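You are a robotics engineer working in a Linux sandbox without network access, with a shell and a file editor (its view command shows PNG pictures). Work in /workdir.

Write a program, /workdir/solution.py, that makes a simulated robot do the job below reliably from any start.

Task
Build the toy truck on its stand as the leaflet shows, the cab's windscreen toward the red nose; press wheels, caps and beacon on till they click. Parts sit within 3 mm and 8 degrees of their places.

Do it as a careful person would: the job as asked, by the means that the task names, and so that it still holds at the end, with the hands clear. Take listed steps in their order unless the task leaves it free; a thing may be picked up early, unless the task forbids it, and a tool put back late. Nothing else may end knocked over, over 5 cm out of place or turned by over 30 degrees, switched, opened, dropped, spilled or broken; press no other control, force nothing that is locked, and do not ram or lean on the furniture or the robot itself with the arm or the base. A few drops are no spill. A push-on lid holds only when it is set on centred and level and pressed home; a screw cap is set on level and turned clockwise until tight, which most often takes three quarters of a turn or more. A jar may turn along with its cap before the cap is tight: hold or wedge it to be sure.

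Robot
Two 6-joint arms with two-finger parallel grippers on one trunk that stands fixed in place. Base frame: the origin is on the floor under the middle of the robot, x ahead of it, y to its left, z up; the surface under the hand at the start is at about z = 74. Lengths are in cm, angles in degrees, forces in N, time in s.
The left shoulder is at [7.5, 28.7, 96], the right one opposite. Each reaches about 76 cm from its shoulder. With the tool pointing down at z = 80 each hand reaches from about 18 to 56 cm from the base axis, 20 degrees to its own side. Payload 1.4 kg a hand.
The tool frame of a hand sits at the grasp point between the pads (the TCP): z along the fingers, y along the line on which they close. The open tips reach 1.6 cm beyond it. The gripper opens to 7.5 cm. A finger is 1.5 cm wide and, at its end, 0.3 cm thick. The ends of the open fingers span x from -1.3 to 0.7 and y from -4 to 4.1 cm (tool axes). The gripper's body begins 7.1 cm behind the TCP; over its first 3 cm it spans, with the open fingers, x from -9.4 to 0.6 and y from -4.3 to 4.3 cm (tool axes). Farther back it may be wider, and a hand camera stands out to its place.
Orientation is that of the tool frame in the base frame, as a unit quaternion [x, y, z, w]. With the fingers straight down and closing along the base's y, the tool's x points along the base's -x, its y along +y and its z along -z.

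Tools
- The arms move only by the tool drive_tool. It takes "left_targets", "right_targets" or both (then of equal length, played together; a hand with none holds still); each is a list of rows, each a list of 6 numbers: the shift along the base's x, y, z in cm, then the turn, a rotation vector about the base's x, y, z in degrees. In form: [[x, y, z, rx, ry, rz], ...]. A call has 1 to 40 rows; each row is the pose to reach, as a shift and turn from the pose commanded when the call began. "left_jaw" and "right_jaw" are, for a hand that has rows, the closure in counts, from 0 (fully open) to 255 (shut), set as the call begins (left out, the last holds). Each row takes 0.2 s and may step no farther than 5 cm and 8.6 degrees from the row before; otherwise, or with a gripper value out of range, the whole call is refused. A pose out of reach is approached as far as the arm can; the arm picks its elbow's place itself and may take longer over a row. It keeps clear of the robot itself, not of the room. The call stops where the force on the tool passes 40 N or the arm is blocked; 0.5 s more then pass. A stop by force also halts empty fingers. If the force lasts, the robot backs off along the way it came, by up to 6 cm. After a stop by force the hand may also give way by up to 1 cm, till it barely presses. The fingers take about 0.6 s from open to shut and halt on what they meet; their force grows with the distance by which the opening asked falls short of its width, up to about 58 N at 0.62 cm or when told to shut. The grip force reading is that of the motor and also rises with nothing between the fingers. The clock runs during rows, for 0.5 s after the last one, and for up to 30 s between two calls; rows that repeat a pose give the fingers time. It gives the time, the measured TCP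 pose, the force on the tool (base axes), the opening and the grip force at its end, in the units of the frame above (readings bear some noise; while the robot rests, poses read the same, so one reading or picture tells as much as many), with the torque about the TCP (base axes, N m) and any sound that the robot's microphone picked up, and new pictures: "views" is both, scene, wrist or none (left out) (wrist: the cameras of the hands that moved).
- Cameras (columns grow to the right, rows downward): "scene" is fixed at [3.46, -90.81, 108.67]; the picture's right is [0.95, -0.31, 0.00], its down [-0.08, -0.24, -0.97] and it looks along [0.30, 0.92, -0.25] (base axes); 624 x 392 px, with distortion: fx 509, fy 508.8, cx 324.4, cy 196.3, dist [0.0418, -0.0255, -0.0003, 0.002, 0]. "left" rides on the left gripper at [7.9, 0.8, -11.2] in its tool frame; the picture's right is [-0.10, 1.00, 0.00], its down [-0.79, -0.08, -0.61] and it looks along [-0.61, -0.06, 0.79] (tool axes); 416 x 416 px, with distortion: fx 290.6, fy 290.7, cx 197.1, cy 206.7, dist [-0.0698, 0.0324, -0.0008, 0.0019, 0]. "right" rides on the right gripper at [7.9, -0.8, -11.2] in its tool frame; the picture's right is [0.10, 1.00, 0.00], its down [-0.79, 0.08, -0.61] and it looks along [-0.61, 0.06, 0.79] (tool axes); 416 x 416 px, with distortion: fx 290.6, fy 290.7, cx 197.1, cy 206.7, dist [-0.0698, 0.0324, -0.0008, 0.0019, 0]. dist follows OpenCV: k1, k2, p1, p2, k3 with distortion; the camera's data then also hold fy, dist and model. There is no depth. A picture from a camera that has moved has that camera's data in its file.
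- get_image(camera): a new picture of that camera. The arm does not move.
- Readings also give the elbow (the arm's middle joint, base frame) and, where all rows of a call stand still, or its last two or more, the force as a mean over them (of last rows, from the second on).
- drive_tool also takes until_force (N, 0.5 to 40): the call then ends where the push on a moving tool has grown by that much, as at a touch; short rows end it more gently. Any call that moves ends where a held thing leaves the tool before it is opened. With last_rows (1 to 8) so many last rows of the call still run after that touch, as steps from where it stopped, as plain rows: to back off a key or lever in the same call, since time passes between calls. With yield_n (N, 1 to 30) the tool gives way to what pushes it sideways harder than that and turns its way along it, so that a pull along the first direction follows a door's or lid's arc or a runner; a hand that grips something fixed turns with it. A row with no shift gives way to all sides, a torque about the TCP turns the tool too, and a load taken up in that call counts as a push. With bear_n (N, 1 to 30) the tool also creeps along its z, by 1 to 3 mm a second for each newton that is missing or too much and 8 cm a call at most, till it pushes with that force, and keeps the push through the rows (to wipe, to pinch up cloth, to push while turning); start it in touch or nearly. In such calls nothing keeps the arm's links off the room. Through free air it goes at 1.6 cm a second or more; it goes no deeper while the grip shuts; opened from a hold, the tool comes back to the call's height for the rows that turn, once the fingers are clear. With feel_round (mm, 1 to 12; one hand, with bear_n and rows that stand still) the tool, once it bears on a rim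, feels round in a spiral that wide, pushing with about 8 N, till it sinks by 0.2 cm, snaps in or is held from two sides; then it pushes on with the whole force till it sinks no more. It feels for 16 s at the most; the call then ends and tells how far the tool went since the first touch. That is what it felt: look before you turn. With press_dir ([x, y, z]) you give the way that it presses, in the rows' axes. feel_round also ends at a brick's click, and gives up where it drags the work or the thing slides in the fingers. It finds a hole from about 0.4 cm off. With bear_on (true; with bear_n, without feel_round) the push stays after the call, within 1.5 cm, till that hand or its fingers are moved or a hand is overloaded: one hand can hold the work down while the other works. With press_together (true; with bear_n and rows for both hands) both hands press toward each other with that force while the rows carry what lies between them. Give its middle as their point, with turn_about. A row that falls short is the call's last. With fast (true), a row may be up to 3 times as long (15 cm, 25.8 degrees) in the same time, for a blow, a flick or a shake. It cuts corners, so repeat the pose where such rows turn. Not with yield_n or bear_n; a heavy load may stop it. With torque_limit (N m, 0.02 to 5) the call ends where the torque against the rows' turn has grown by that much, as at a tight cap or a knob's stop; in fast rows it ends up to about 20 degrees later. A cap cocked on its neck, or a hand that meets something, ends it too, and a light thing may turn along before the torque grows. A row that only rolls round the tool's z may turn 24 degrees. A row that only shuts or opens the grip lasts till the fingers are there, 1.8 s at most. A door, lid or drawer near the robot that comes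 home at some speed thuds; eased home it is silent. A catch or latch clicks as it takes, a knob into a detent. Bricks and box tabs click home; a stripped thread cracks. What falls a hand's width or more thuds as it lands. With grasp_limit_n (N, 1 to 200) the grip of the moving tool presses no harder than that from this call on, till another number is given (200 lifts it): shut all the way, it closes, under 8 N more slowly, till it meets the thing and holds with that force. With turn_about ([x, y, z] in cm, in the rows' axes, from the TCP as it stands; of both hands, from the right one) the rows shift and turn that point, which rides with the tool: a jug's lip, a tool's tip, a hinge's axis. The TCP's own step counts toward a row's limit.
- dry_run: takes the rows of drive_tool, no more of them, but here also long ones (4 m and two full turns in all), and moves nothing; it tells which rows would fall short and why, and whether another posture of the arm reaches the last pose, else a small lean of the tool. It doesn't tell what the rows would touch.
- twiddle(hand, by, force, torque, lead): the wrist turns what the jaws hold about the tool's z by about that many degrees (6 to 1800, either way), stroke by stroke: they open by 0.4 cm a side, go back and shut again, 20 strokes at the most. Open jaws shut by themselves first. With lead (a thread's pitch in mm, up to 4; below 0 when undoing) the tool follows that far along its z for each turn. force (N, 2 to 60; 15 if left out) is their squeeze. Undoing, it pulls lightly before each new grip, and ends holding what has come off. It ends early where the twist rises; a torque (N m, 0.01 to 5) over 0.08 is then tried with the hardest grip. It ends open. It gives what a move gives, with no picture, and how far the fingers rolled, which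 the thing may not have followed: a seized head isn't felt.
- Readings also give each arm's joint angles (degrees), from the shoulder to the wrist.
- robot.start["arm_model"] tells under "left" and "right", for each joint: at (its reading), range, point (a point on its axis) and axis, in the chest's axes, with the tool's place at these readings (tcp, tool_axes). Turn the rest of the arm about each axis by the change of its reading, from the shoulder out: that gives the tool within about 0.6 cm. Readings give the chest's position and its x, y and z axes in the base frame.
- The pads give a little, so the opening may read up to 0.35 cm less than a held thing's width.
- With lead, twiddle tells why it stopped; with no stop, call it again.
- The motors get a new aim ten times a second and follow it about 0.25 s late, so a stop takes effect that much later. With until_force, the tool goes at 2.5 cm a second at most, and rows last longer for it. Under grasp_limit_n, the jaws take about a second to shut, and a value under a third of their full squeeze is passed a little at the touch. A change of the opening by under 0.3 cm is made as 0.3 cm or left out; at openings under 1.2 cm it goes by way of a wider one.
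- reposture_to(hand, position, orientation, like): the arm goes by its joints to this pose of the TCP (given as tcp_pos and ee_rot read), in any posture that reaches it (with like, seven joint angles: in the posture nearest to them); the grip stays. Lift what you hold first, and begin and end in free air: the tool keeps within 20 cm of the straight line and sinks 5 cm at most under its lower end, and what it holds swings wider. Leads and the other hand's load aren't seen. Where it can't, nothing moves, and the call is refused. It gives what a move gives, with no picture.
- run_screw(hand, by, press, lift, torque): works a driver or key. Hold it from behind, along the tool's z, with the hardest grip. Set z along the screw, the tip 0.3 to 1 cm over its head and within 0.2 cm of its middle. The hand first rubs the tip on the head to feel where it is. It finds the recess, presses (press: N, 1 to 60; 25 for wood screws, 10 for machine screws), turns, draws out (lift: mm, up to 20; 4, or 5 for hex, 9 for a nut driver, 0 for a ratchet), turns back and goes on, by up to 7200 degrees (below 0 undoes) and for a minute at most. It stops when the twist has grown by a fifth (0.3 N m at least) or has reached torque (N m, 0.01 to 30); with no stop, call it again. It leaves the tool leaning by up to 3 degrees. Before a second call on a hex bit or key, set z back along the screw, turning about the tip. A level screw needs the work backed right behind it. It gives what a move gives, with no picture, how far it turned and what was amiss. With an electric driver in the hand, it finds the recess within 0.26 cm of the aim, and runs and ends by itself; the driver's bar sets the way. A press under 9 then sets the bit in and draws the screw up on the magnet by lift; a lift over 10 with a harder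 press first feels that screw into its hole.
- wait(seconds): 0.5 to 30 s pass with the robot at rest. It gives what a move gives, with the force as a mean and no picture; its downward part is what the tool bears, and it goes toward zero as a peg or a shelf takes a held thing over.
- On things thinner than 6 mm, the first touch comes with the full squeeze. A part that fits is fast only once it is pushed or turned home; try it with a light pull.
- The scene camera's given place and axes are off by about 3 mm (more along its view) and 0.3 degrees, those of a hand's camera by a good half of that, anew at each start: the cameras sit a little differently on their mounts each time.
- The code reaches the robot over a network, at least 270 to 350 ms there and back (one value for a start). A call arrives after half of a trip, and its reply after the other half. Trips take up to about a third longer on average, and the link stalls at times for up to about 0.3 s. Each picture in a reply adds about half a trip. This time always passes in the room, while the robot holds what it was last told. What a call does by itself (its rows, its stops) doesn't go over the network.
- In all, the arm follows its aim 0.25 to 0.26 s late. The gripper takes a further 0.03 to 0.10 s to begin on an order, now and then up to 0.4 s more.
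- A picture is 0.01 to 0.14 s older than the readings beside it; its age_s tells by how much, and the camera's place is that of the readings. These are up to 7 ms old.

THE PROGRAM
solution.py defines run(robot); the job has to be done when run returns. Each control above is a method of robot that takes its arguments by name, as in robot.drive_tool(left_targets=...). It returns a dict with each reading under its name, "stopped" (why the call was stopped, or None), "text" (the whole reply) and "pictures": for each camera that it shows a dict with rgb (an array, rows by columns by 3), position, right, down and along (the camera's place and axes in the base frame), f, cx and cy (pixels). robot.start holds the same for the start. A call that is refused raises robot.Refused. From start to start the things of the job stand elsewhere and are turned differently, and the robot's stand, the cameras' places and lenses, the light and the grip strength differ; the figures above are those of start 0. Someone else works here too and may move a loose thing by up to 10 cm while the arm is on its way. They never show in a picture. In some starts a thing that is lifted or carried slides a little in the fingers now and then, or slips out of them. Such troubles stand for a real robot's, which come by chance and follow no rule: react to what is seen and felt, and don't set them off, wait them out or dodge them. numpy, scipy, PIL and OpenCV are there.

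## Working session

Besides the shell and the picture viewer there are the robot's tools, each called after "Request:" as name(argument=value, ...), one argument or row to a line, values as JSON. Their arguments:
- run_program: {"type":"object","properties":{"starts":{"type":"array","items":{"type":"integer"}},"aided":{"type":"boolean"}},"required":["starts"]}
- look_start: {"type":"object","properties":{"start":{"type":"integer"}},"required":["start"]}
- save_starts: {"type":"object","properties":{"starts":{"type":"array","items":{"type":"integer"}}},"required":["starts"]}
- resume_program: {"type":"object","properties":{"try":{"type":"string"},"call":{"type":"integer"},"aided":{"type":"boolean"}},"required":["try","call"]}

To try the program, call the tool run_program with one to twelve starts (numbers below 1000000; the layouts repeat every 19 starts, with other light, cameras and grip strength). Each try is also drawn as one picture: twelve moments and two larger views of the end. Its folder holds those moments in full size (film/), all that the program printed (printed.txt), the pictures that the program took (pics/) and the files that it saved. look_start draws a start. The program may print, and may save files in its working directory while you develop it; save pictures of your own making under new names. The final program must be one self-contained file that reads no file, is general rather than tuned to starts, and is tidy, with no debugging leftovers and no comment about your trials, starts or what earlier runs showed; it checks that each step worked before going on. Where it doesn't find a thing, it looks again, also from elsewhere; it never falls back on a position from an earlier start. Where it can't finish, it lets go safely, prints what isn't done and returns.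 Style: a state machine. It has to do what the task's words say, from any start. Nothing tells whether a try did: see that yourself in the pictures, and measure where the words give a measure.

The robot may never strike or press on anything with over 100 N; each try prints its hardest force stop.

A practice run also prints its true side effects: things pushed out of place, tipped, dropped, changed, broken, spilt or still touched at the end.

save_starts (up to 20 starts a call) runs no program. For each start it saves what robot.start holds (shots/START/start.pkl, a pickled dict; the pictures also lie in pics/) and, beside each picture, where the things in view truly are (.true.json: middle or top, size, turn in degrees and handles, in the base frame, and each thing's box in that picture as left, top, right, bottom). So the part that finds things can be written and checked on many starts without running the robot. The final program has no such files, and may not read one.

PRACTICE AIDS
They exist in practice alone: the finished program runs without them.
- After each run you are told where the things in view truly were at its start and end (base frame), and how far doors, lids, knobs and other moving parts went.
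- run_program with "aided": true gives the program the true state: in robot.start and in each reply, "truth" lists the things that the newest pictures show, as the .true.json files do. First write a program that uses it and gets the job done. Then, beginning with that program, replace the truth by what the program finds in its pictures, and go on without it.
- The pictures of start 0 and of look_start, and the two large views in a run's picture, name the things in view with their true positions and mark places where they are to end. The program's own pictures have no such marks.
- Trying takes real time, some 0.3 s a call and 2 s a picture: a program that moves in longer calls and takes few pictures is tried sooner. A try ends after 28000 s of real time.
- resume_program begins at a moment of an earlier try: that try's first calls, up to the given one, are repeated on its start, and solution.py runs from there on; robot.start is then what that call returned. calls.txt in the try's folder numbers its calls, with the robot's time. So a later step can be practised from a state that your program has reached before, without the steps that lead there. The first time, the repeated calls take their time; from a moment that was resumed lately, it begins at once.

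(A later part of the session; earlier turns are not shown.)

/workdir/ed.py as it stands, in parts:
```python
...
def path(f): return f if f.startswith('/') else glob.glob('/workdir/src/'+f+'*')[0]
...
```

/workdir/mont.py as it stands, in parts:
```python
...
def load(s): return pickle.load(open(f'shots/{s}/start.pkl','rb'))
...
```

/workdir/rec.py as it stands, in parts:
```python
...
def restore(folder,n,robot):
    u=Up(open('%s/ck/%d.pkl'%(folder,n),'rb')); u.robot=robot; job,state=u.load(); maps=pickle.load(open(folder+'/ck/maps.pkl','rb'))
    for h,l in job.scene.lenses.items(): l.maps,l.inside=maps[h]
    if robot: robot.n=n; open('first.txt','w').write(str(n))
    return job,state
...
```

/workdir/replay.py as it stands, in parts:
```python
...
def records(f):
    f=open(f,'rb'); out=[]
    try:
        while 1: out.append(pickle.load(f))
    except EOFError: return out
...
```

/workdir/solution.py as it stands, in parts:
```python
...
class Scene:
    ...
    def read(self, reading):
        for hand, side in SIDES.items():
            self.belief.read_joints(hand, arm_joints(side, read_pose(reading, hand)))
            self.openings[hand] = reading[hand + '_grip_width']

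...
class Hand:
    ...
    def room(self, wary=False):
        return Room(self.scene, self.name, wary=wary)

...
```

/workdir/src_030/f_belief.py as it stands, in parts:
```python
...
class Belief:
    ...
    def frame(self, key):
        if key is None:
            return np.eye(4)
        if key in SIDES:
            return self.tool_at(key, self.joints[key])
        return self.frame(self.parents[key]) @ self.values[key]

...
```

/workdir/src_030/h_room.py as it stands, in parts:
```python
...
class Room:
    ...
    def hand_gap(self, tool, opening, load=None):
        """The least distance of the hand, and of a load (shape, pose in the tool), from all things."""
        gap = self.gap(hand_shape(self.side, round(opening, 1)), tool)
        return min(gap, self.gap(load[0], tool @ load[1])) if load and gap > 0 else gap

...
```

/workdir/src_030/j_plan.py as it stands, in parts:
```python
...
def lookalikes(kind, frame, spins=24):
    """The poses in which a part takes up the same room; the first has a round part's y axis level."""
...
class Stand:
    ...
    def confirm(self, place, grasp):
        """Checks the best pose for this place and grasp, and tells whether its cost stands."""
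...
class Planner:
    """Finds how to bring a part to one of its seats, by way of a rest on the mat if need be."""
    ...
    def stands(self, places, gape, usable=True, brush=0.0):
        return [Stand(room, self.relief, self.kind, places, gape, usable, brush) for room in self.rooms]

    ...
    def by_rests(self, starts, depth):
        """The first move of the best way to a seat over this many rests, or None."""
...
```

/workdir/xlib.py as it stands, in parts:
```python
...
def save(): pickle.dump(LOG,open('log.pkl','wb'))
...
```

```bash
cd /workdir; export OMP_NUM_THREADS=1 OPENBLAS_NUM_THREADS=1; grep -n "LEVEL =\|^MAT_BOX\|^LEAFLET\|^CAP =\|^WHEEL =" -A2 src/c_parts.py | cut -c1-170 | head -40; python3 - <<'E'
from replay import *
log=records('runs/030_start209/log.pkl'); seen=records('runs/030_start209/seen.pkl')
for n in list(range(440,449))+list(range(466,480)):
    nm,kw,r=log[n]; tr=r.get('truth') or []; tr=tr.get('things',[]) if isinstance(tr,dict) else tr
    c=[(x['centre'],x.get('size')) for x in tr if x['name']=='post cap' and x['centre'][0]>52]
    e=[f[:3,3].round(2) for s in seen if s[0]==n for k,f,_ in s[6] if k=='cap' and f[0,3]>52]
    t=[s[4][:3,3].round(2) for s in seen if s[0]==n]
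    print(n,'tcp',r['right_tcp_pos'],'F',r['right_ft_force'],'w',r['right_grip_width'],c,e,t)
print([ (k,f[:3,3].round(2),f[:3,0].round(3)) for s in seen if s[0]==441 for k,f,_ in s[6] if k in('mat','leaflet')])
E
grep -h "move cap" runs/0{26,27,28,30}_start*/notes.txt | awk '{print}' | grep -E "cost ([5-9]|1[0-9])\." | cut -c1-150 | wc -l; grep "move cap" runs/0{26,27,28,30}_start*/notes.txt | grep -E "cost ([7-9]|1[0-9])\." | sed -E 's/runs.//; s/.notes.txt//; s/ +/ /g' | cut -c1-150
```

```text
4:TABLE_LEVEL, MAT_LEVEL, CHASSIS_LEVEL = 74.0, 75.1, 77.1
5-CORNERS = [(1, 1), (1, -1), (-1, 1), (-1, -1)]
6-POST_X, POST_Y, POST_HEIGHT = 8.4, 1.9, 3.5
--
8:MAT_BOX = (-33.85, 33.85, -19.45, 10.45)
9-ALONG_X = pose(rotation=axes_from(EZ, EX))
10-
--
153:LEAFLET = Kind('leaflet', 1, leaflet_shape(), 'white', [])
154-DECK = Kind('deck', 1, deck_shape(), 'orange', rolled(0), (1.5, 16), anchor=(4.6, 0, 0.3))
155-MOTOR = Kind('motor', 4, motor_shape(), 'yellow', rolled(0, 90, -90, 140, -140) + pitched(90, -90), (2, 22),
--
157:WHEEL = Kind('wheel', 4, wheel_shape(), 'red', rolled(0, 90), (2, 26), spun=True)
158-SPACER = Kind('spacer', 4, sleeve_shape('blue', 0.64, 2.28, 0.27), 'blue', rolled(0, 90), (0.6, 6), spun=True,
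159-              period=180)
160:CAP = Kind('cap', 4, sleeve_shape('grey', 0.64, 1.4, 0.25, 'white'), 'bright', rolled(0, 90), (0.5, 4.5), spun=True)
161-BEACON = Kind('beacon', 1, sleeve_shape('green', 0.79, 1.5, 0.25, 'green'), 'green', rolled(0, 90), (0.8, 7), spun=True)
162-CAB = Kind('cab', 1, cab_shape(), 'orange', rolled(0, 90, -90) + pitched(90, -90), (7, 45), grip=7)
440 tcp [41.22, -12.48, 84.99] F [0.4, 0.7, 0.2] w 1.86 [([55.7, -9.7, 74.9], [1.3, 1.3, 1.4])] [array([55.98, -9.94, 74.97])] [array([ 41.3 , -12.19,  84.82])]
441 tcp [54.81, -12.59, 80.18] F [-0.5, -0.4, 0.6] w 1.86 [([55.7, -9.7, 74.9], [1.3, 1.3, 1.4])] [array([55.96, -9.95, 75.  ])] [array([ 54.62, -12.71,  81.17])]
442 tcp [52.81, -12.45, 81.61] F [0.9, 0.6, 0.6] w 2.46 [([55.7, -9.7, 74.9], [1.3, 1.3, 1.4])] [] []
443 tcp [54.22, -10.96, 78.77] F [0.5, 0.2, 1.5] w 2.46 [([55.7, -9.7, 74.9], [1.3, 1.3, 1.4])] [array([55.98, -9.95, 74.96])] [array([ 54.31, -10.98,  79.67])]
444 tcp [55.24, -10.72, 76.58] F [-3.7, -0.1, 1.3] w 2.46 [([55.7, -9.7, 74.9], [1.3, 1.3, 1.4])] [array([55.98, -9.95, 74.96])] [array([ 55.29, -10.76,  77.51])]
445 tcp [55.61, -10.56, 75.37] F [-4.4, -0.8, 2.4] w 2.46 [([56.0, -10.1, 74.7], [1.3, 1.3, 1.4])] [] []
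446 tcp [55.69, -10.49, 75.45] F [0.0, 0.2, 0.9] w 0.0 [([55.9, -10.6, 74.7], [1.3, 1.3, 1.4])] [] []
447 tcp [55.71, -10.48, 75.4] F [-1.8, -0.5, 1.9] w 2.51 [([55.9, -10.9, 74.7], [1.3, 1.3, 1.4])] [] []
448 tcp [54.84, -10.74, 77.5] F [1.6, -0.4, -1.5] w 2.51 [([55.9, -10.9, 74.7], [1.3, 1.3, 1.4])] [] []
466 tcp [54.82, -12.46, 80.09] F [-1.3, 0.7, 1.2] w 1.89 [([55.9, -10.9, 74.7], [1.3, 1.3, 1.4])] [array([ 56.21, -11.23,  75.25])] [array([ 54.65, -12.68,  81.07])]
467 tcp [53.23, -12.92, 81.23] F [2.6, -0.6, 0.7] w 2.48 [([55.9, -10.9, 74.7], [1.3, 1.3, 1.4])] [] []
468 tcp [54.46, -12.1, 78.51] F [-0.9, -0.2, 0.8] w 2.48 [([55.9, -10.9, 74.7], [1.3, 1.3, 1.4])] [array([ 56.21, -11.23,  75.25])] [array([ 54.37, -12.25,  79.63])]
469 tcp [51.93, -12.37, 81.79] F [2.7, 0.0, -1.0] w 2.48 [([55.9, -10.9, 74.7], [1.3, 1.3, 1.4])] [] []
470 tcp [54.43, -13.43, 80.33] F [0.2, -0.5, 1.5] w 2.48 [([55.9, -10.9, 74.7], [1.3, 1.3, 1.4])] [array([ 56.24, -11.24,  75.2 ])] [array([ 54.24, -13.56,  81.46])]
471 tcp [52.22, -13.26, 81.4] F [-1.2, -0.7, 0.4] w 1.89 [([55.9, -10.9, 74.7], [1.3, 1.3, 1.4])] [] []
472 tcp [54.49, -12.19, 78.44] F [0.3, 0.0, 1.9] w 1.89 [([55.9, -10.9, 74.7], [1.3, 1.3, 1.4])] [array([ 56.24, -11.23,  75.21])] [array([ 54.44, -12.35,  79.58])]
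473 tcp [55.47, -12.05, 76.42] F [-3.2, -0.2, 1.2] w 1.89 [([55.9, -10.9, 74.7], [1.3, 1.3, 1.4])] [array([ 56.24, -11.23,  75.21])] [array([ 55.38, -12.19,  77.56])]
474 tcp [56.06, -12.03, 75.24] F [-3.3, 0.6, 1.7] w 1.89 [([56.0, -10.9, 74.7], [1.3, 1.3, 1.4])] [] []
475 tcp [56.08, -11.76, 75.48] F [-2.7, -0.3, 2.0] w 0.0 [([56.8, -10.5, 74.7], [1.3, 1.3, 1.4])] [] []
476 tcp [56.11, -11.84, 75.37] F [-2.7, -0.5, 0.8] w 1.91 [([56.8, -10.5, 74.7], [1.3, 1.3, 1.4])] [] []
477 tcp [55.02, -12.01, 77.42] F [-2.0, -0.2, -0.2] w 1.91 [([56.8, -10.5, 74.7], [1.3, 1.3, 1.4])] [] []
478 tcp [51.99, -12.32, 81.62] F [-1.1, -1.5, -0.4] w 1.91 [([56.8, -10.5, 74.7], [1.3, 1.3, 1.4])] [] []
479 tcp [54.47, -13.41, 80.36] F [0.5, -0.2, 1.0] w 1.91 [([56.8, -10.5, 74.7], [1.3, 1.3, 1.4])] [array([ 57.03, -10.85,  75.43])] [array([ 54.29, -13.57,  81.48])]
[('mat', array([43.25, -3.84, 75.1 ]), array([ 0.002, -1.   ,  0.   ])), ('leaflet', array([56.87, -1.01, 74.42]), array([ 0.006, -1.   , -0.001]))]
25
028_start104: move cap right w 1.3 cost 8.2 z [ 0.48 0.3 -0.82] [ 0.49 0.3 -0.82] from [ 40.4 -33. 74.6] to [60.3 -1.9 80.7] seat
028_start63: move cap right w 1.3 cost 7.9 z [-0. -0. -1.] [ 0. 0. -1.] from [ 32.8 -26.3 74.6] to [ 43.6 -22.4 75.8] rest
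028_start63: move cap right w 1.3 cost 8.5 z [ 0.33 0.7 -0.63] [ 0. 0.64 -0.77] from [ 31.5 -15.7 74.7] to [ 39.1 -17.9 75.8] rest
028_start67: move cap right w 1.4 cost 8.7 z [ 0.03 0.26 -0.97] [ 0. -0. -1.] from [ 54.8 -14.6 74.6] to [ 27.4 -23.4 75.8] rest
028_start67: move cap right w 1.3 cost 8.9 z [-0.55 0.13 -0.83] [ 0.28 0.77 -0.57] from [ 27.2 -23.2 75.8] to [27.4 8.2 75.8] rest
028_start70: move cap right w 1.3 cost 7.2 z [ 0. 0. -1.] [-0. 0. -1.] from [27.2 -7.2 74.6] to [ 32.4 -10. 75.8] rest
030_start200: move cap right w 1.4 cost 8.6 z [ 0.03 0.26 -0.97] [-0. 0. -1.] from [ 54.8 -14.5 74.6] to [ 33.3 -29.3 75.8] rest
030_start209: move cap right w 1.3 cost 10.0 z [ 0.06 0.77 -0.64] [-0.22 -0.26 -0.94] from [56. -9.9 75. ] to [ 39.9 -26.5 75.8] rest
030_start209: move cap right w 1.3 cost 11.0 z [ 0.14 0.84 -0.52] [-0.12 0.32 -0.94] from [ 56.2 -11.2 75.2] to [ 32.4 -29.5 75.8] rest
030_start209: move cap right w 1.3 cost 10.1 z [ 0.14 0.84 -0.52] [-0.12 0.32 -0.94] from [ 56.2 -11.2 75.2] to [ 32.4 -29.5 75.8] rest
030_start213: move cap right w 1.3 cost 7.8 z [-0.1 0. -1. ] [-0.06 0.07 -1. ] from [ 22.7 -18.9 74.6] to [ 32.1 -26.8 75.8] rest
030_start213: move cap right w 1.3 cost 8.2 z [-0.17 0. -0.98] [ 0.06 -0.16 -0.98] from [ 22.2 -31.3 74.6] to [ 27.5 -32.7 75.8] rest
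030_start215: move cap left w 1.3 cost 8.7 z [-0.01 -0.76 -0.65] [-0.22 -0.6 -0.77] from [ 31.5 -15.6 74.7] to [37.6 33.2 75.8] rest
030_start215: move cap right w 1.3 cost 8.0 z [ 0.05 0. -1. ] [ 0. -0. -1.] from [ 32.7 -26.3 74.6] to [ 42.1 -22.3 75.8] rest
030_start218: move cap right w 1.3 cost 8.1 z [ 0.53 0.22 -0.82] [ 0.51 0.27 -0.82] from [ 40.4 -33.2 74.7] to [60.4 -2. 80.7] seat
```

```bash
cd /workdir; export OMP_NUM_THREADS=1 OPENBLAS_NUM_THREADS=1; python3 show.py 030_start209 5 2.2 130,70,270,210 441 443 444 466 468 470 472 473 479 +444
```

```text
(no output)
```

View /workdir/v/a.png

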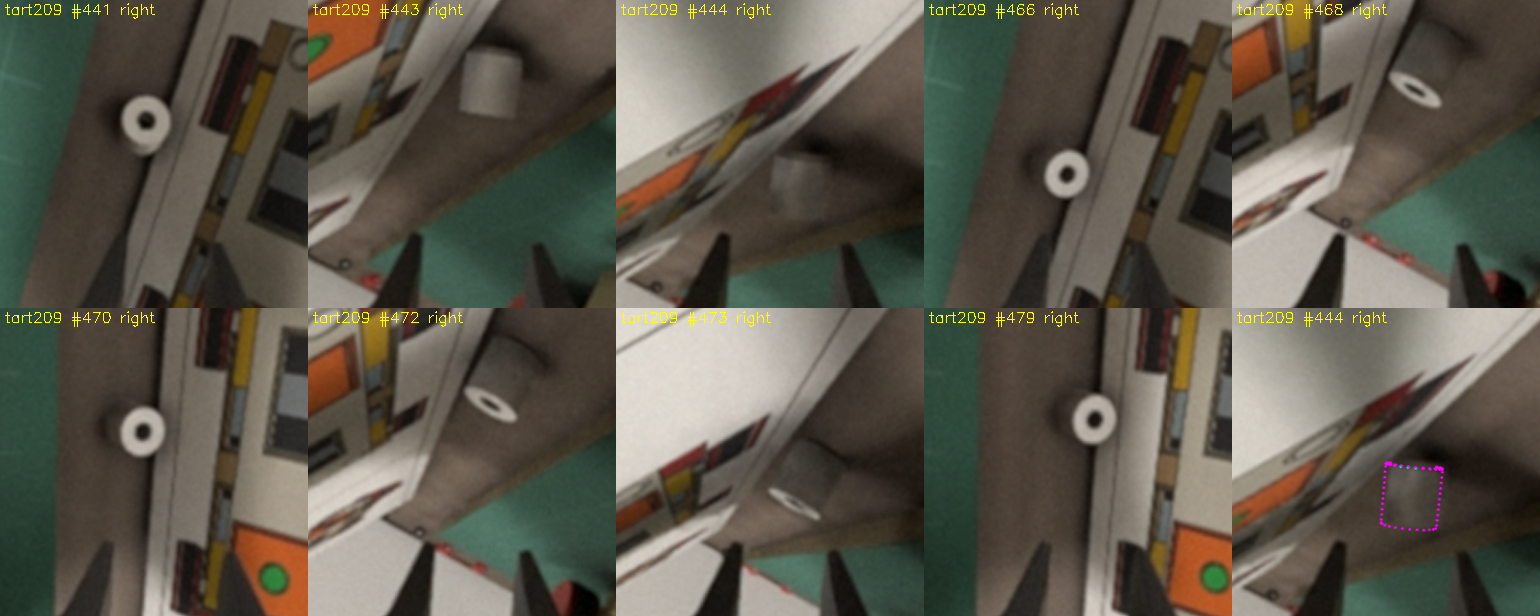

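```bash
cd /workdir; export OMP_NUM_THREADS=1 OPENBLAS_NUM_THREADS=1; python3 - <<'E'
from PIL import Image, ImageDraw
import json, numpy as np
np.set_printoptions(precision=2,suppress=True)
ns=[496,498,499,500,501,504,505]
im=Image.new('RGB',(330*4,330*2))
for i,n in enumerate(ns):
    p=Image.open(f'runs/029_start200/pics/{n}_right.png').convert('RGB').resize((330,330)); ImageDraw.Draw(p).text((4,4),str(n),fill=(255,255,0)); im.paste(p,(i%4*330,i//4*330))
    j=json.load(open(f'runs/029_start200/pics/{n}_right.json')); R=np.array([j['right'],j['down'],j['along']]).T
    M=np.array([[0.10,1,0],[-0.79,0.08,-0.61],[-0.61,0.06,0.79]]).T; T=R@np.linalg.inv(M); print(n,'tcp',np.array(j['position'])-T@[7.9,-0.8,-11.2],'z',T[:,2],'y',T[:,1])
im.save('v/a.png')
E
grep -n "def leaflet_shape" -A12 src/c_parts.py; sed -n 4,62p src/j_plan.py; sed -n 210,246p src/i_hand.py; sed -n 21,41p src/g_scene.py
```

```text
496 tcp [ 53.17 -10.96  80.86] z [ 0.47 -0.23 -0.85] y [-0.19  0.91 -0.35]
498 tcp [ 53.1  -11.07  80.7 ] z [ 0.47 -0.23 -0.85] y [-0.19  0.91 -0.35]
499 tcp [ 53.1  -11.06  80.69] z [ 0.47 -0.23 -0.85] y [-0.19  0.91 -0.35]
500 tcp [ 55.04 -14.8   80.17] z [ 0.06  0.33 -0.94] y [-0.98  0.17 -0.01]
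501 tcp [ 54.84 -14.83  77.66] z [ 0.06  0.33 -0.94] y [-0.98  0.17 -0.  ]
504 tcp [ 55.05 -14.81  76.44] z [ 0.07  0.32 -0.95] y [-0.98  0.17 -0.01]
505 tcp [ 55.25 -14.62  79.5 ] z [ 0.06  0.33 -0.94] y [-0.98  0.17 -0.01]
53:def leaflet_shape():
54-    """The leaflet on its easel, in the chassis's axes, with the origin at the middle of its foot."""
55-    lean = pose(rotation=turn(EX, 60 * DEG))
56-    outline = rectangle(-22, 22, 0, 30.5)
57-    return Shape([], [patch(outline, 0, 'white', 'any', lean)], step=1.0,
58-                 plain=[Solid(outline, -3, -0.02, 'white', frame=lean)])
59-
60-
61-def motor_shape():
62-    """x points to the gearbox end and z along the axle."""
63-    can = circle(1.0, count=28)
64-    can[:, 1] = can[:, 1].clip(-0.75, 0.75)
65-    can = can[np.sort(ConvexHull(can).vertices)]
class Grasps:
    """The ways to take one kind of part, as poses of the tool in the part's frame.

    A pinch is the axis that the fingers close on, the part's width along it, the middle and half size
    of the face or line that the fingers can touch, the spots on it to aim at, and a cost.
    """

    def __init__(self, kind, pinches):
        self.shape, self.fitting = kind.shape, {}
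        rows = []
        for axis, width, middle, half, aims, cost in pinches:
            grid = np.stack(np.meshgrid(*(np.linspace(-h, h, 1 + int(12 * h)) for h in half)), axis=-1).reshape(-1, 3)
            for sense, angle in product((1,) if kind.spun and not axis[2] else (1, -1), np.arange(0, 360, 5) * DEG):
                rotation = axes_from(sense * axis, turn(axis, angle) @ np.roll(axis, 1))
                for aim, bite in product(aims, (-0.2, 0.1, 0.35, 0.65, 1.0, 1.5)):
                    offset = np.array([-0.04 - 0.15 * bite, 0, 1.6 - bite]) - aim @ rotation
                    x, _, z = (grid @ rotation + offset).T
                    held = (x < 0.43) & (z < 1.45) & (x > -0.45 - 0.76 * (1.6 - z))
                    cover = np.hypot(np.ptp(x[held]), np.ptp(z[held])) if held.any() else 0
                    if cover > 0.4 and (bite > 0.3 or not kind.spun or abs(rotation[2, 2]) > 0.5):
                        rows.append((pose(middle - rotation @ offset, rotation), width,
                                     cost + 0.8 * ramp(cover, 1.3, 0.4) + 0.3 * ramp(bite, 1.0, -0.2)))
        self.frames, self.widths, self.costs = (np.array(column) for column in zip(*rows))

    def fits(self, index, side):
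        """Whether the hand itself keeps clear of the part in this grasp."""
        if (index, side) not in self.fitting:
            points = apply(inverse(self.frames[index]), self.shape.cloud)
            hand = hand_shape(side, round(self.widths[index] + 0.4, 1))
            self.fitting[index, side] = hand.distance(points).min() > 0.1
        return self.fitting[index, side]


def sleeve_pinches(width, length, aims):
    """A sleeve is best taken by its side at these spots; where room is short, near an end or by both ends."""
    line, ends = (0, 0, length / 2), [sense * (length / 2 - short) * EZ for sense in (1, -1) for short in (0.35, 0.05)]
    return [(EY, width, MIDDLE, line, aims, 0), (EY, width, MIDDLE, line, ends, 0.8),
            (EZ, length, MIDDLE, (0.35 * width, 0.35 * width, 0), [MIDDLE], 0.8)]


MIDDLE = np.zeros(3)
SIGHT = unit([-7.9, 0, 11.2])
PINCHES = {
    MOTOR: [(EX, 6.3, MIDDLE, (0, 0.9, 0.7), [MIDDLE], 0), (EZ, 1.86, 0.5 * EX, (0.9, 1.1, 0), [MIDDLE], 0),
            (EY, 2.2, 0.9 * EX, (1.4, 0, 0.9), [MIDDLE], 0)],
    WHEEL: [(EY, 4.2, MIDDLE, (0, 0, 0.6), [MIDDLE, 0.35 * EZ], 0)],
    SPACER: sleeve_pinches(1.3, 2.3, [0.45 * EZ, -0.45 * EZ]),
    CAP: sleeve_pinches(1.3, 1.4, [MIDDLE]),
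    BEACON: sleeve_pinches(1.6, 1.5, [MIDDLE]),
    DECK: [(EY, 5.6, np.array([along, 0, -0.2]), (2, 0, 0.2), [MIDDLE], 0.15 * abs(along)) for along in (0, -4, 4)],
    BATTERY: [(EX, 4.6, MIDDLE, (0, 1.3, 0.8), [0.2 * EZ], 0), (EY, 2.6, MIDDLE, (2, 0, 0.8), [0.2 * EZ], 0)],
    CAB: [(EX, 4.0, MIDDLE, (0, 2, 1.8), [0.3 * EZ], 0), (EY, 4.6, MIDDLE, (1.8, 0, 1.8), [0.3 * EZ], 0)],
}


@lru_cache(maxsize=None)
def grasps_of(kind):
    return Grasps(kind, PINCHES[kind])

    def viewpoints(self, target, distance, steepness=None, azimuth=None, aside=21 * DEG):
        """Joint readings from which the camera sees a point from about this distance, the best first.

        The sight is wished to fall this steeply and to run along this azimuth.
        """
        mount = self.scene.belief.values[self.name, 'camera']
        sight = np.array([-np.sin(aside), 0, np.cos(aside)])
        grids = np.meshgrid(np.arange(-180, 180, 15), np.arange(-40, 51, 10), (-25, 0, 25))
        yaws, tilts, rolls = (grid.ravel() * DEG for grid in grids)
        rotations = axis_turns(2, yaws) @ axis_turns(0, rolls) @ axis_turns(1, -tilts) @ DOWN
        sights = rotations @ sight
        tools = np.tile(np.eye(4), (len(rotations), 1, 1))
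        tools[:, :3, :3], tools[:, :3, 3] = rotations, target - distance * sights - rotations @ mount[:3, 3]
        joints = self.joints_for(tools)
        costs = 0.25 * np.linalg.norm(joints - self.joints, axis=1) + 0.3 * np.abs(rolls)
        if steepness is not None:
            costs += 2 * np.abs(np.arcsin(-sights[:, 2]) - steepness)
        if azimuth is not None:
            costs += np.abs((np.arctan2(sights[:, 1], sights[:, 0]) - azimuth + np.pi) % (2 * np.pi) - np.pi)
        fine = joint_room(joints) > 4 * DEG
        return [(joints[index], tools[index]) for index in np.argsort(costs) if fine[index]]

    def look_at(self, target, distance, steepness=None, azimuth=None, margin=1.4):
        """Takes the camera to a place from which it sees a point, and gives the view, or None."""
        room, tried = self.room(wary=True), 0
        load = (self.load.shape, self.grip) if self.load else None
        for reach in (distance, distance + 4, distance + 9):
            for joints, tool in self.viewpoints(target, reach, steepness, azimuth):
                if (room.in_view(tool, target) and room.arm_fits(joints)
                        and room.hand_gap(tool, self.opening, load) > margin):
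                    path, tried = self.route(joints, room=room), tried + 1
                    if path is not None:
                        self.travel(joints, look=True, path=path)
                        return self.view
                    if tried > 5:
                        return None
        return None
class Thing:
    """One part in the room. It is sure once close pictures agree on it, and fitted once it is on the truck."""

    def __init__(self, kind):
        self.kind, self.shape = kind, kind.shape
        self.sightings = self.misses = self.troubles = self.carries = 0
        self.quality = 0.0
        self.sure = self.fitted = self.ends_known = self.doubted = self.astray = False

    def __repr__(self):
        return self.kind.name

    @property
    def way_known(self):
        """Whether it is known which way round the part lies, as far as that matters."""
        return self.ends_known or self.kind not in HALF_TURNS

    def priority(self):
        """Parts that are astray on the truck are taken first, and then those that were seen best."""
        return self.astray + self.quality + 0.1 * min(self.sightings, 3) - 0.3 * self.troubles
```

View /workdir/v/a.png

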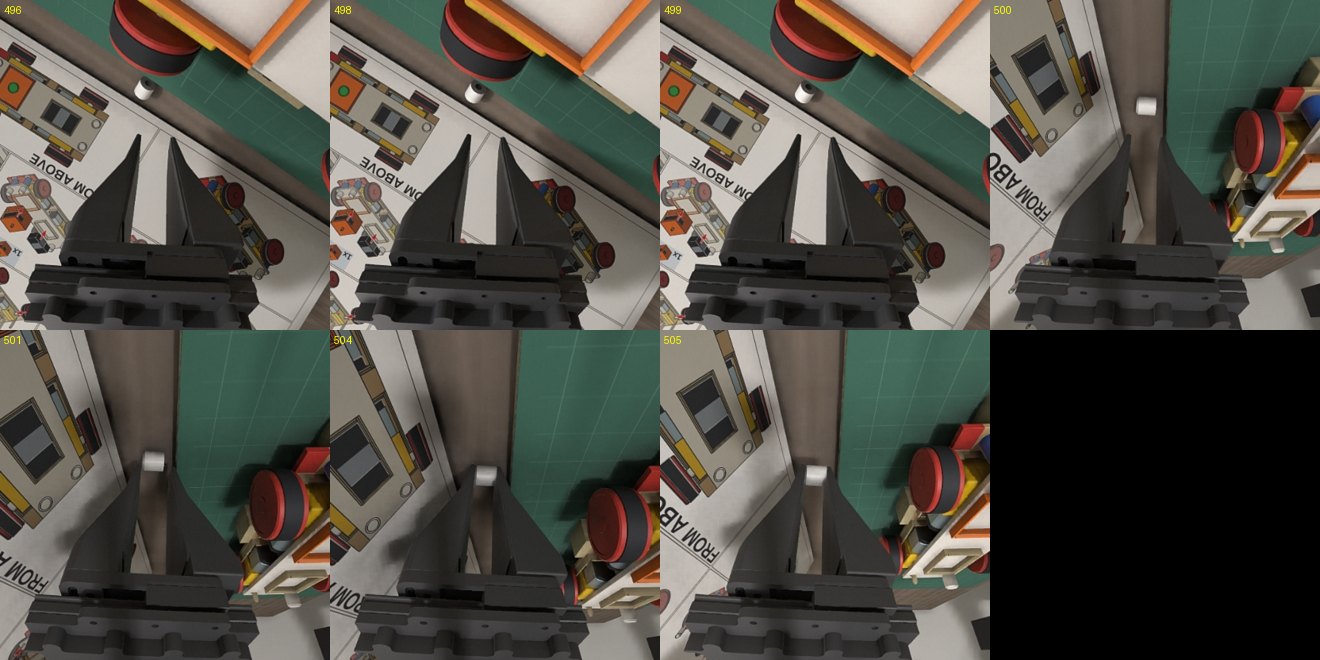

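```bash
cd /workdir; export OMP_NUM_THREADS=1 OPENBLAS_NUM_THREADS=1; python3 - <<'E'
from PIL import Image, ImageDraw
import json, numpy as np,glob
np.set_printoptions(precision=2,suppress=True)
ns=[227,231,234,238,246,249,251,253]
im=Image.new('RGB',(400*4,400*2))
for i,n in enumerate(ns):
    p=Image.open(f'runs/029_start200/pics/{n}_right.png').convert('RGB').crop((40,0,360,320)).resize((400,400)); ImageDraw.Draw(p).text((4,4),str(n),fill=(255,255,0)); im.paste(p,(i%4*400,i//4*400))
for f in sorted(glob.glob('runs/029_start200/pics/*right.json')):
    n=int(f.split('/')[-1][:3])
    if not 227<=n<=255: continue
    j=json.load(open(f)); R=np.array([j['right'],j['down'],j['along']]).T
    M=np.array([[0.10,1,0],[-0.79,0.08,-0.61],[-0.61,0.06,0.79]]).T; T=R@np.linalg.inv(M); print(n,'tcp',np.array(j['position'])-T@[7.9,-0.8,-11.2],'z',T[:,2])
im.save('v/a.png')
E
sed -n 388,463p src/k_job.py; ./nn.sh 030_start201 0 600 130 | grep -B14 "does not go in" | cut -c1-130
```

```text
227 tcp [49.46 -1.49 82.37] z [ 0.13  0.09 -0.99]
228 tcp [48.93 -1.22 79.45] z [ 0.1   0.07 -0.99]
229 tcp [49.09 -1.08 79.42] z [ 0.1   0.07 -0.99]
230 tcp [49.33 -0.79 79.5 ] z [ 0.13  0.07 -0.99]
231 tcp [49.16 -1.12 79.45] z [ 0.1   0.06 -0.99]
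233 tcp [49.32 -0.91 79.6 ] z [ 0.12  0.07 -0.99]
234 tcp [48.39 -0.77 79.56] z [ 0.12  0.07 -0.99]
236 tcp [48.6  -1.22 79.33] z [ 0.11  0.06 -0.99]
237 tcp [48.91 -0.97 79.48] z [ 0.11  0.06 -0.99]
238 tcp [48.35 -0.88 79.54] z [ 0.12  0.07 -0.99]
240 tcp [48.78 -1.14 79.48] z [ 0.11  0.07 -0.99]
241 tcp [48.83 -1.03 79.44] z [ 0.1   0.06 -1.  ]
242 tcp [49.38 -0.7  79.81] z [ 0.12  0.07 -0.99]
243 tcp [49.19 -0.67 79.22] z [ 0.12  0.07 -0.99]
244 tcp [49.02 -0.74 79.49] z [ 0.11  0.06 -0.99]
245 tcp [48.19 -0.8  79.47] z [ 0.12  0.07 -0.99]
246 tcp [48.17 -0.69 79.35] z [ 0.14  0.07 -0.99]
249 tcp [48.48 -1.08 79.51] z [ 0.11  0.06 -0.99]
250 tcp [48.78 -0.87 79.56] z [ 0.1   0.07 -0.99]
251 tcp [48.43 -0.79 79.54] z [ 0.11  0.07 -0.99]
253 tcp [48.9  -1.06 78.16] z [ 0.08  0.06 -1.  ]
255 tcp [27.08 15.17 81.14] z [ 0.07  0.13 -0.99]
    def bring(self):
        """Carries the part to a point above the mouth of its seat."""
        hand, seat = self.hand, self.seat
        self.tilt = np.eye(4)
        self.allow_slip()
        hand.hover(shifted(self.before(seat.stroke + 1.0), seat.lift * EZ), look=True)
        self.watch_load()
        self.watch_base()
        if self.scene.check_ends(hand.view, self.thing):
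            half_turn = HALF_TURNS[seat.kind]
            self.move.source, self.move.grasp = self.move.source @ half_turn, half_turn @ self.move.grasp
            raise Setback('the %s is the wrong way round' % self.thing)
        hand.take_slack(seat.inward)
        return self.insert

    def line_up(self, offset):
        """Brings the part up to the mouth, again and again, till the pictures show it in line."""
        hand, seat, shape = self.hand, self.seat, self.thing.shape
        unplaced = held_up = 0
        for attempt in range(12):
            self.ease()
            learn = max(0.8 / (1 + attempt / 2), 0.35)
            hand.approach(self.before(seat.stroke + 0.3, offset), seat.inward, sway=0.2, learn=learn, look=True)
            self.watch_load()
            self.watch_base()
            error = twist_between(hand.tool, self.before(seat.stroke + 0.3, offset))
            leading = -shape.half[2:, None] * EZ if self.thing.kind.spun else shape.corners
            points = apply(self.scene.frame(self.thing), leading)
            misses = np.cross(error[:3] + np.cross(error[3:], points - hand.tool[:3, 3]), seat.inward)
            placed = hand.view.anchored or hand.sees(self.scene.lead)
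            if placed and np.linalg.norm(misses, axis=1).max() < 0.04 + 0.004 * shape.radius + 0.012 * min(attempt, 7):
                return
            unplaced += not placed
            held_up = held_up + 1 if error[:3] @ seat.inward > 0.25 else 0
            if unplaced > 1 or held_up > 2:
                break
        raise Setback('the %s does not line up with its place' % self.thing)

    def slides_in(self, offset):
        """Pushes the part in by stages, so lightly that it stops at what it meets. Tells whether it went in."""
        hand, seat, scene = self.hand, self.seat, self.scene
        planned = seat.pose(0, self.move.lean)[:3, 3]
        for stage, limit in seat.stages.items():
            self.allow_touch()
            hand.advance(self.before(stage, offset), look=True)
            place, home = scene.frame(self.thing)[:3, 3], seat.pose(0, self.move.lean)[:3, 3]
            left = max((planned - place) @ seat.inward, (home - place) @ seat.inward)
            aside = np.linalg.norm(np.cross(place - home, seat.inward))
            if left > limit or aside > 0.4 or self.slipped_out():
                return False
        return True

    def allow_touch(self):
        """Allows for the light things of the truck to give way to a touch."""
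        self.scene.jostle(0.5)
        if self.seat.kind is WHEEL:
            self.scene.belief.loosen(self.seat.base.thing, spread([0.03, 0.07, 0.02], [2.5, 0.2, 0.7]))

    def insert(self):
        """Lines the part up and slides it in; where it is held up, it backs off and tries a little aside."""
        hand, seat = self.hand, self.seat
        self.clicks = hand.clicks
        for peck in self.PECKS:
            offset = self.scene.frame(seat.base.thing)[:3, :2] @ peck * 0.08
            self.line_up(offset)
            if self.slides_in(offset):
                if seat.kind in (CAP, BEACON):
                    self.push_home(self.before(0.1, offset), hand.grip[:3, 3])
                    if hand.clicks == self.clicks and self.failures < 2:
                        raise Setback('the %s did not click' % self.thing)
                return self.release
            hand.advance(self.before(seat.stroke + 0.6, offset), 0.5)
            self.allow_touch()
            self.allow_slip()
        raise Setback('the %s does not go in' % self.thing)

 I mouth wheel #212 off [0.06 -0.05 1.26] ang 0.2 F [-2. 1. 6.] w 4.06 
 I adv #213 off [0.05 -0.16 0.92] ang 1.8 F [-1. 1. 6.] w 4.06 
 I adv #214 off [-0.16 -0.43 1.58] ang 0.3 F [1. -0. -3.] w 4.06 
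 I mouth wheel #219 off [0.03 0.03 1.2] ang 0.2 F [-3. 2. 5.] w 4.06 
 I adv #220 off [0.02 -0.09 0.26] ang 2.9 F [-4. 1. 6.] w 4.06 
 I adv #221 off [-0.11 -0.56 0.2] ang 1.0 F [4. 0. -4.] w 4.06 
 I adv #222 off [-0.09 -0.43 1.64] ang 1.0 F [2. -1. -4.] w 4.06 
 I mouth wheel #224 off [0.06 -0.02 1.14] ang 0.5 F [-2. 1. 4.] w 4.06 
 I adv #225 off [0.14 -0.08 0.89] ang 2.1 F [-2. 1. 7.] w 4.06 
 I adv #226 off [0.01 -0.03 1.43] ang 0.3 F [1. -0. -1.] w 4.06 
 I mouth wheel #229 off [-0.03 0.05 1.2] ang 0.1 F [-3. 1. 5.] w 4.06 
 I adv #230 off [0.03 -0.14 0.33] ang 3.6 F [-2. 1. 4.] w 4.06 
 I adv #231 off [-0.09 -0.62 0.15] ang 1.2 F [3. -0. -5.] w 4.06 
 I adv #232 off [-0.11 -0.44 1.62] ang 0.7 F [2. -1. -4.] w 4.06 
 SETBACK @232 insert: the wheel does not go in
```

View /workdir/v/a.png

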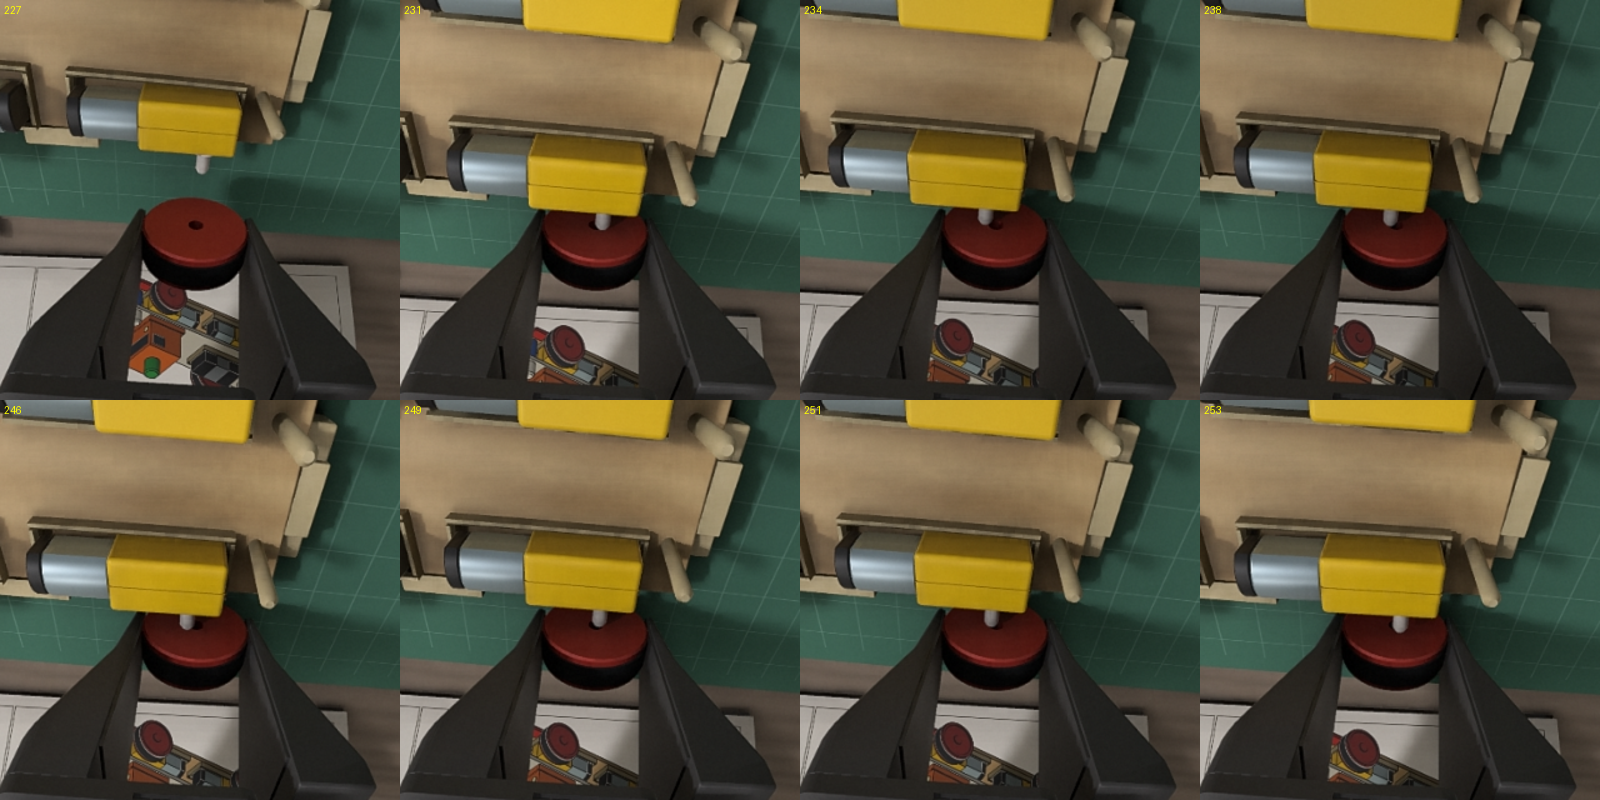

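```bash
cd /workdir; export OMP_NUM_THREADS=1 OPENBLAS_NUM_THREADS=1; cat p.sh; sed -n 160,183p src/h_room.py; sed -n 63,84p src/j_plan.py; grep -n "def joints_for" -A22 src/f_belief.py; cat > ck.py <<'E'
import sys,pickle,types
import numpy as np
src=open('/workdir/solution.py').read(); exec(compile(src,'solution.py','exec'),globals())
import os,time,re,traceback
exec(open('/workdir/rec.py').read().split('def brief')[0],globals())
E
python3 - <<'E'
exec(open('ck.py').read())
import tracemalloc
job,st=restore('runs/030_start223',308,None) if os.path.exists('runs/030_start223/ck/308.pkl') else restore('runs/030_start223',307,None)
print(st,job.thing)
job,st=restore('runs/030_start209',441,None); print(st,job.thing)
tracemalloc.start()
P=Planner(job.scene,job.thing,job.seats,0); print(tracemalloc.get_traced_memory()[1]>>20)
here=[(lookalikes(P.kind,job.scene.frame(job.thing)),P.LIFT)]
print('cap',job.scene.frame(job.thing)[:3,2:].T)
for gape in (1.2,0.6):
    starts=P.stands(here,gape); s=starts[1]
    for i in range(4000):
        g=s.best[0].argmin()
        if s.confirm(0,g): break
    T=s.frame(0,g)@s.grasps.frames[g]; print(gape,i,'best',s.best[0,g],'z',T[:3,2],'y',T[:3,1],'x',T[:3,0],'w',s.grasps.widths[g],s.grasps.costs[g])
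    for depth in (1,2):
        t=time.time(); m=P.by_rests(starts,depth)
        if m:
            g=np.abs(s.grasps.frames-m.grasp).sum(axis=(1,2)).argmin(); T=m.source@m.grasp
            print('  depth',depth,'cost %.1f'%m.cost,'start',s.best[0,g],'z',T[:3,2],'y',T[:3,1],s.grasps.costs[g],'gap',s.room.hand_gap(T,m.opening),'%.1fs'%(time.time()-t),tracemalloc.get_traced_memory()[1]>>20)
E
```

```text
#!/bin/bash
cd /workdir; { echo "from ed import *"; cat; } > /tmp/p.py; PYTHONPATH=.:$PYTHONPATH python3 /tmp/p.py 2>&1 | tail -3 | cut -c1-300
class Relief:
    """The height of everything in a room over a grid on the floor."""

    CELL, CORNER, SIZE = 0.2, np.array([0.0, -75.0]), np.array([475, 750])

    def __init__(self, room):
        self.heights = np.full(self.SIZE, TABLE_LEVEL, np.float32)
        for shape, frame in room.items:
            for solid in shape.solids:
                corners = apply(frame, solid.corners)
                low, high = self.cells(corners.min(axis=0) - 0.3), self.cells(corners.max(axis=0) + 0.3) + 1
                window = slice(low[0], high[0]), slice(low[1], high[1])
                x, y = self.CORNER[:, None, None] + self.CELL * np.mgrid[window]
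                self.heights[window] = np.maximum(self.heights[window], solid.top(frame, x, y, 0.05))

    def cells(self, points):
        return np.clip((points[..., :2] - self.CORNER) / self.CELL + 0.5, 0, self.SIZE - 1).astype(int)

    def above(self, points):
        """How high each point is over what lies under it."""
        cells = self.cells(points)
        return points[..., 2] - self.heights[cells[..., 0], cells[..., 1]]



@lru_cache(maxsize=200)
def hand_points(side, opening):
    """A few points at the hand's extremes, and more that cover it."""
    shape = hand_shape(side, opening)
    cloud = shape.cloud[shape.cloud[:, 2] > -14]
    cells = np.round(cloud / np.where(cloud[:, 2:] > -1.5, 0.45, 1.6))
    leans = np.array([[np.sin(angle), across, np.cos(angle)] for angle in (-1.1, -0.3, 0.3, 1.1)
                      for across in (-0.2, 0.2)])
    extremes = shape.corners[np.unique((shape.corners @ leans.T).argmax(axis=0))]
    return extremes, cloud[np.unique(cells, axis=0, return_index=True)[1]]


def lookalikes(kind, frame, spins=24):
    """The poses in which a part takes up the same room; the first has a round part's y axis level."""
    if not kind.spun:
        return [frame @ pose(rotation=turn(EZ, angle * DEG)) for angle in range(0, 360, kind.period)]
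    level = np.arctan2(frame[2, 1], frame[2, 0])
    flips = [np.eye(3), turn(EY, np.pi)] if kind.period == 180 else [np.eye(3)]
    return [frame @ pose(rotation=turn(EZ, level + 2 * np.pi * k / spins) @ flip)
            for flip in flips for k in range(spins)]

88:    def joints_for(self, hand, tools):
89-        """The joint readings at which the tool truly has these poses."""
90-        true = arm_joints(SIDES[hand], inverse(self.arm_base(hand)) @ tools)
91-        return true - self.joint_errors(hand, true - self.joint_errors(hand, true))
92-
93-    def joints_near(self, hand, tool):
94-        """The joint readings for a pose in free air; if the arm is too short, the tool leans toward the shoulder."""
95-        axis = unit(np.cross(tool[:3, 3] - SHOULDER * [1, SIDES[hand], 1], EZ))
96-        leans = np.arange(0, 31, 2) * DEG
97-        joints = self.joints_for(hand, np.array([pose(tool[:3, 3], turn(axis, lean) @ tool[:3, :3]) for lean in leans]))
98-        return joints[(np.minimum(joint_room(joints), 3 * DEG) - 0.2 * leans).argmax()]
99-
100-    def frame(self, key):
101-        if key is None:
102-            return np.eye(4)
103-        if key in SIDES:
104-            return self.tool_at(key, self.joints[key])
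105-        return self.frame(self.parents[key]) @ self.values[key]
106-
107-    def linearised(self, key):
108-        """A pose in the room, and how its twist follows from the filter's state."""
109-        gain = np.zeros((6, len(self.covariance)))
110-        if key is None:
study spacer
pick cap
87
cap [[ 0.43 -0.3  -0.85]
 [55.96 -9.95 75.  ]]
1.2 10 best 1.9676363 z [ 0.43 -0.3  -0.85] y [ 0.37  0.92 -0.14] x [-0.82  0.26 -0.51] w 1.3 1.5763888888898223
  depth 1 cost 10.0 start 3.0670311 z [ 0.06  0.77 -0.64] y [-0.9  -0.24 -0.37] 1.6513888888894104 gap 0.14727376369823997 2.0s 158
  depth 2 cost 12.7 start 3.0670311 z [ 0.06  0.77 -0.64] y [-0.9  -0.24 -0.37] 1.6513888888894104 gap 0.14727376369823997 3.7s 279
0.6 1 best 1.6074135 z [ 0.4  -0.22 -0.89] y [0.84 0.47 0.26] x [-0.36  0.85 -0.38] w 1.3 0.9138888888898187
  depth 1 cost 9.2 start 2.1789134 z [ 0.06  0.77 -0.64] y [-0.9  -0.24 -0.37] 1.6513888888894104 gap 0.27380381698793954 1.6s 279
  depth 2 cost 11.8 start 2.1789134 z [ 0.06  0.77 -0.64] y [-0.9  -0.24 -0.37] 1.6513888888894104 gap 0.27380381698793954 3.6s 280
```

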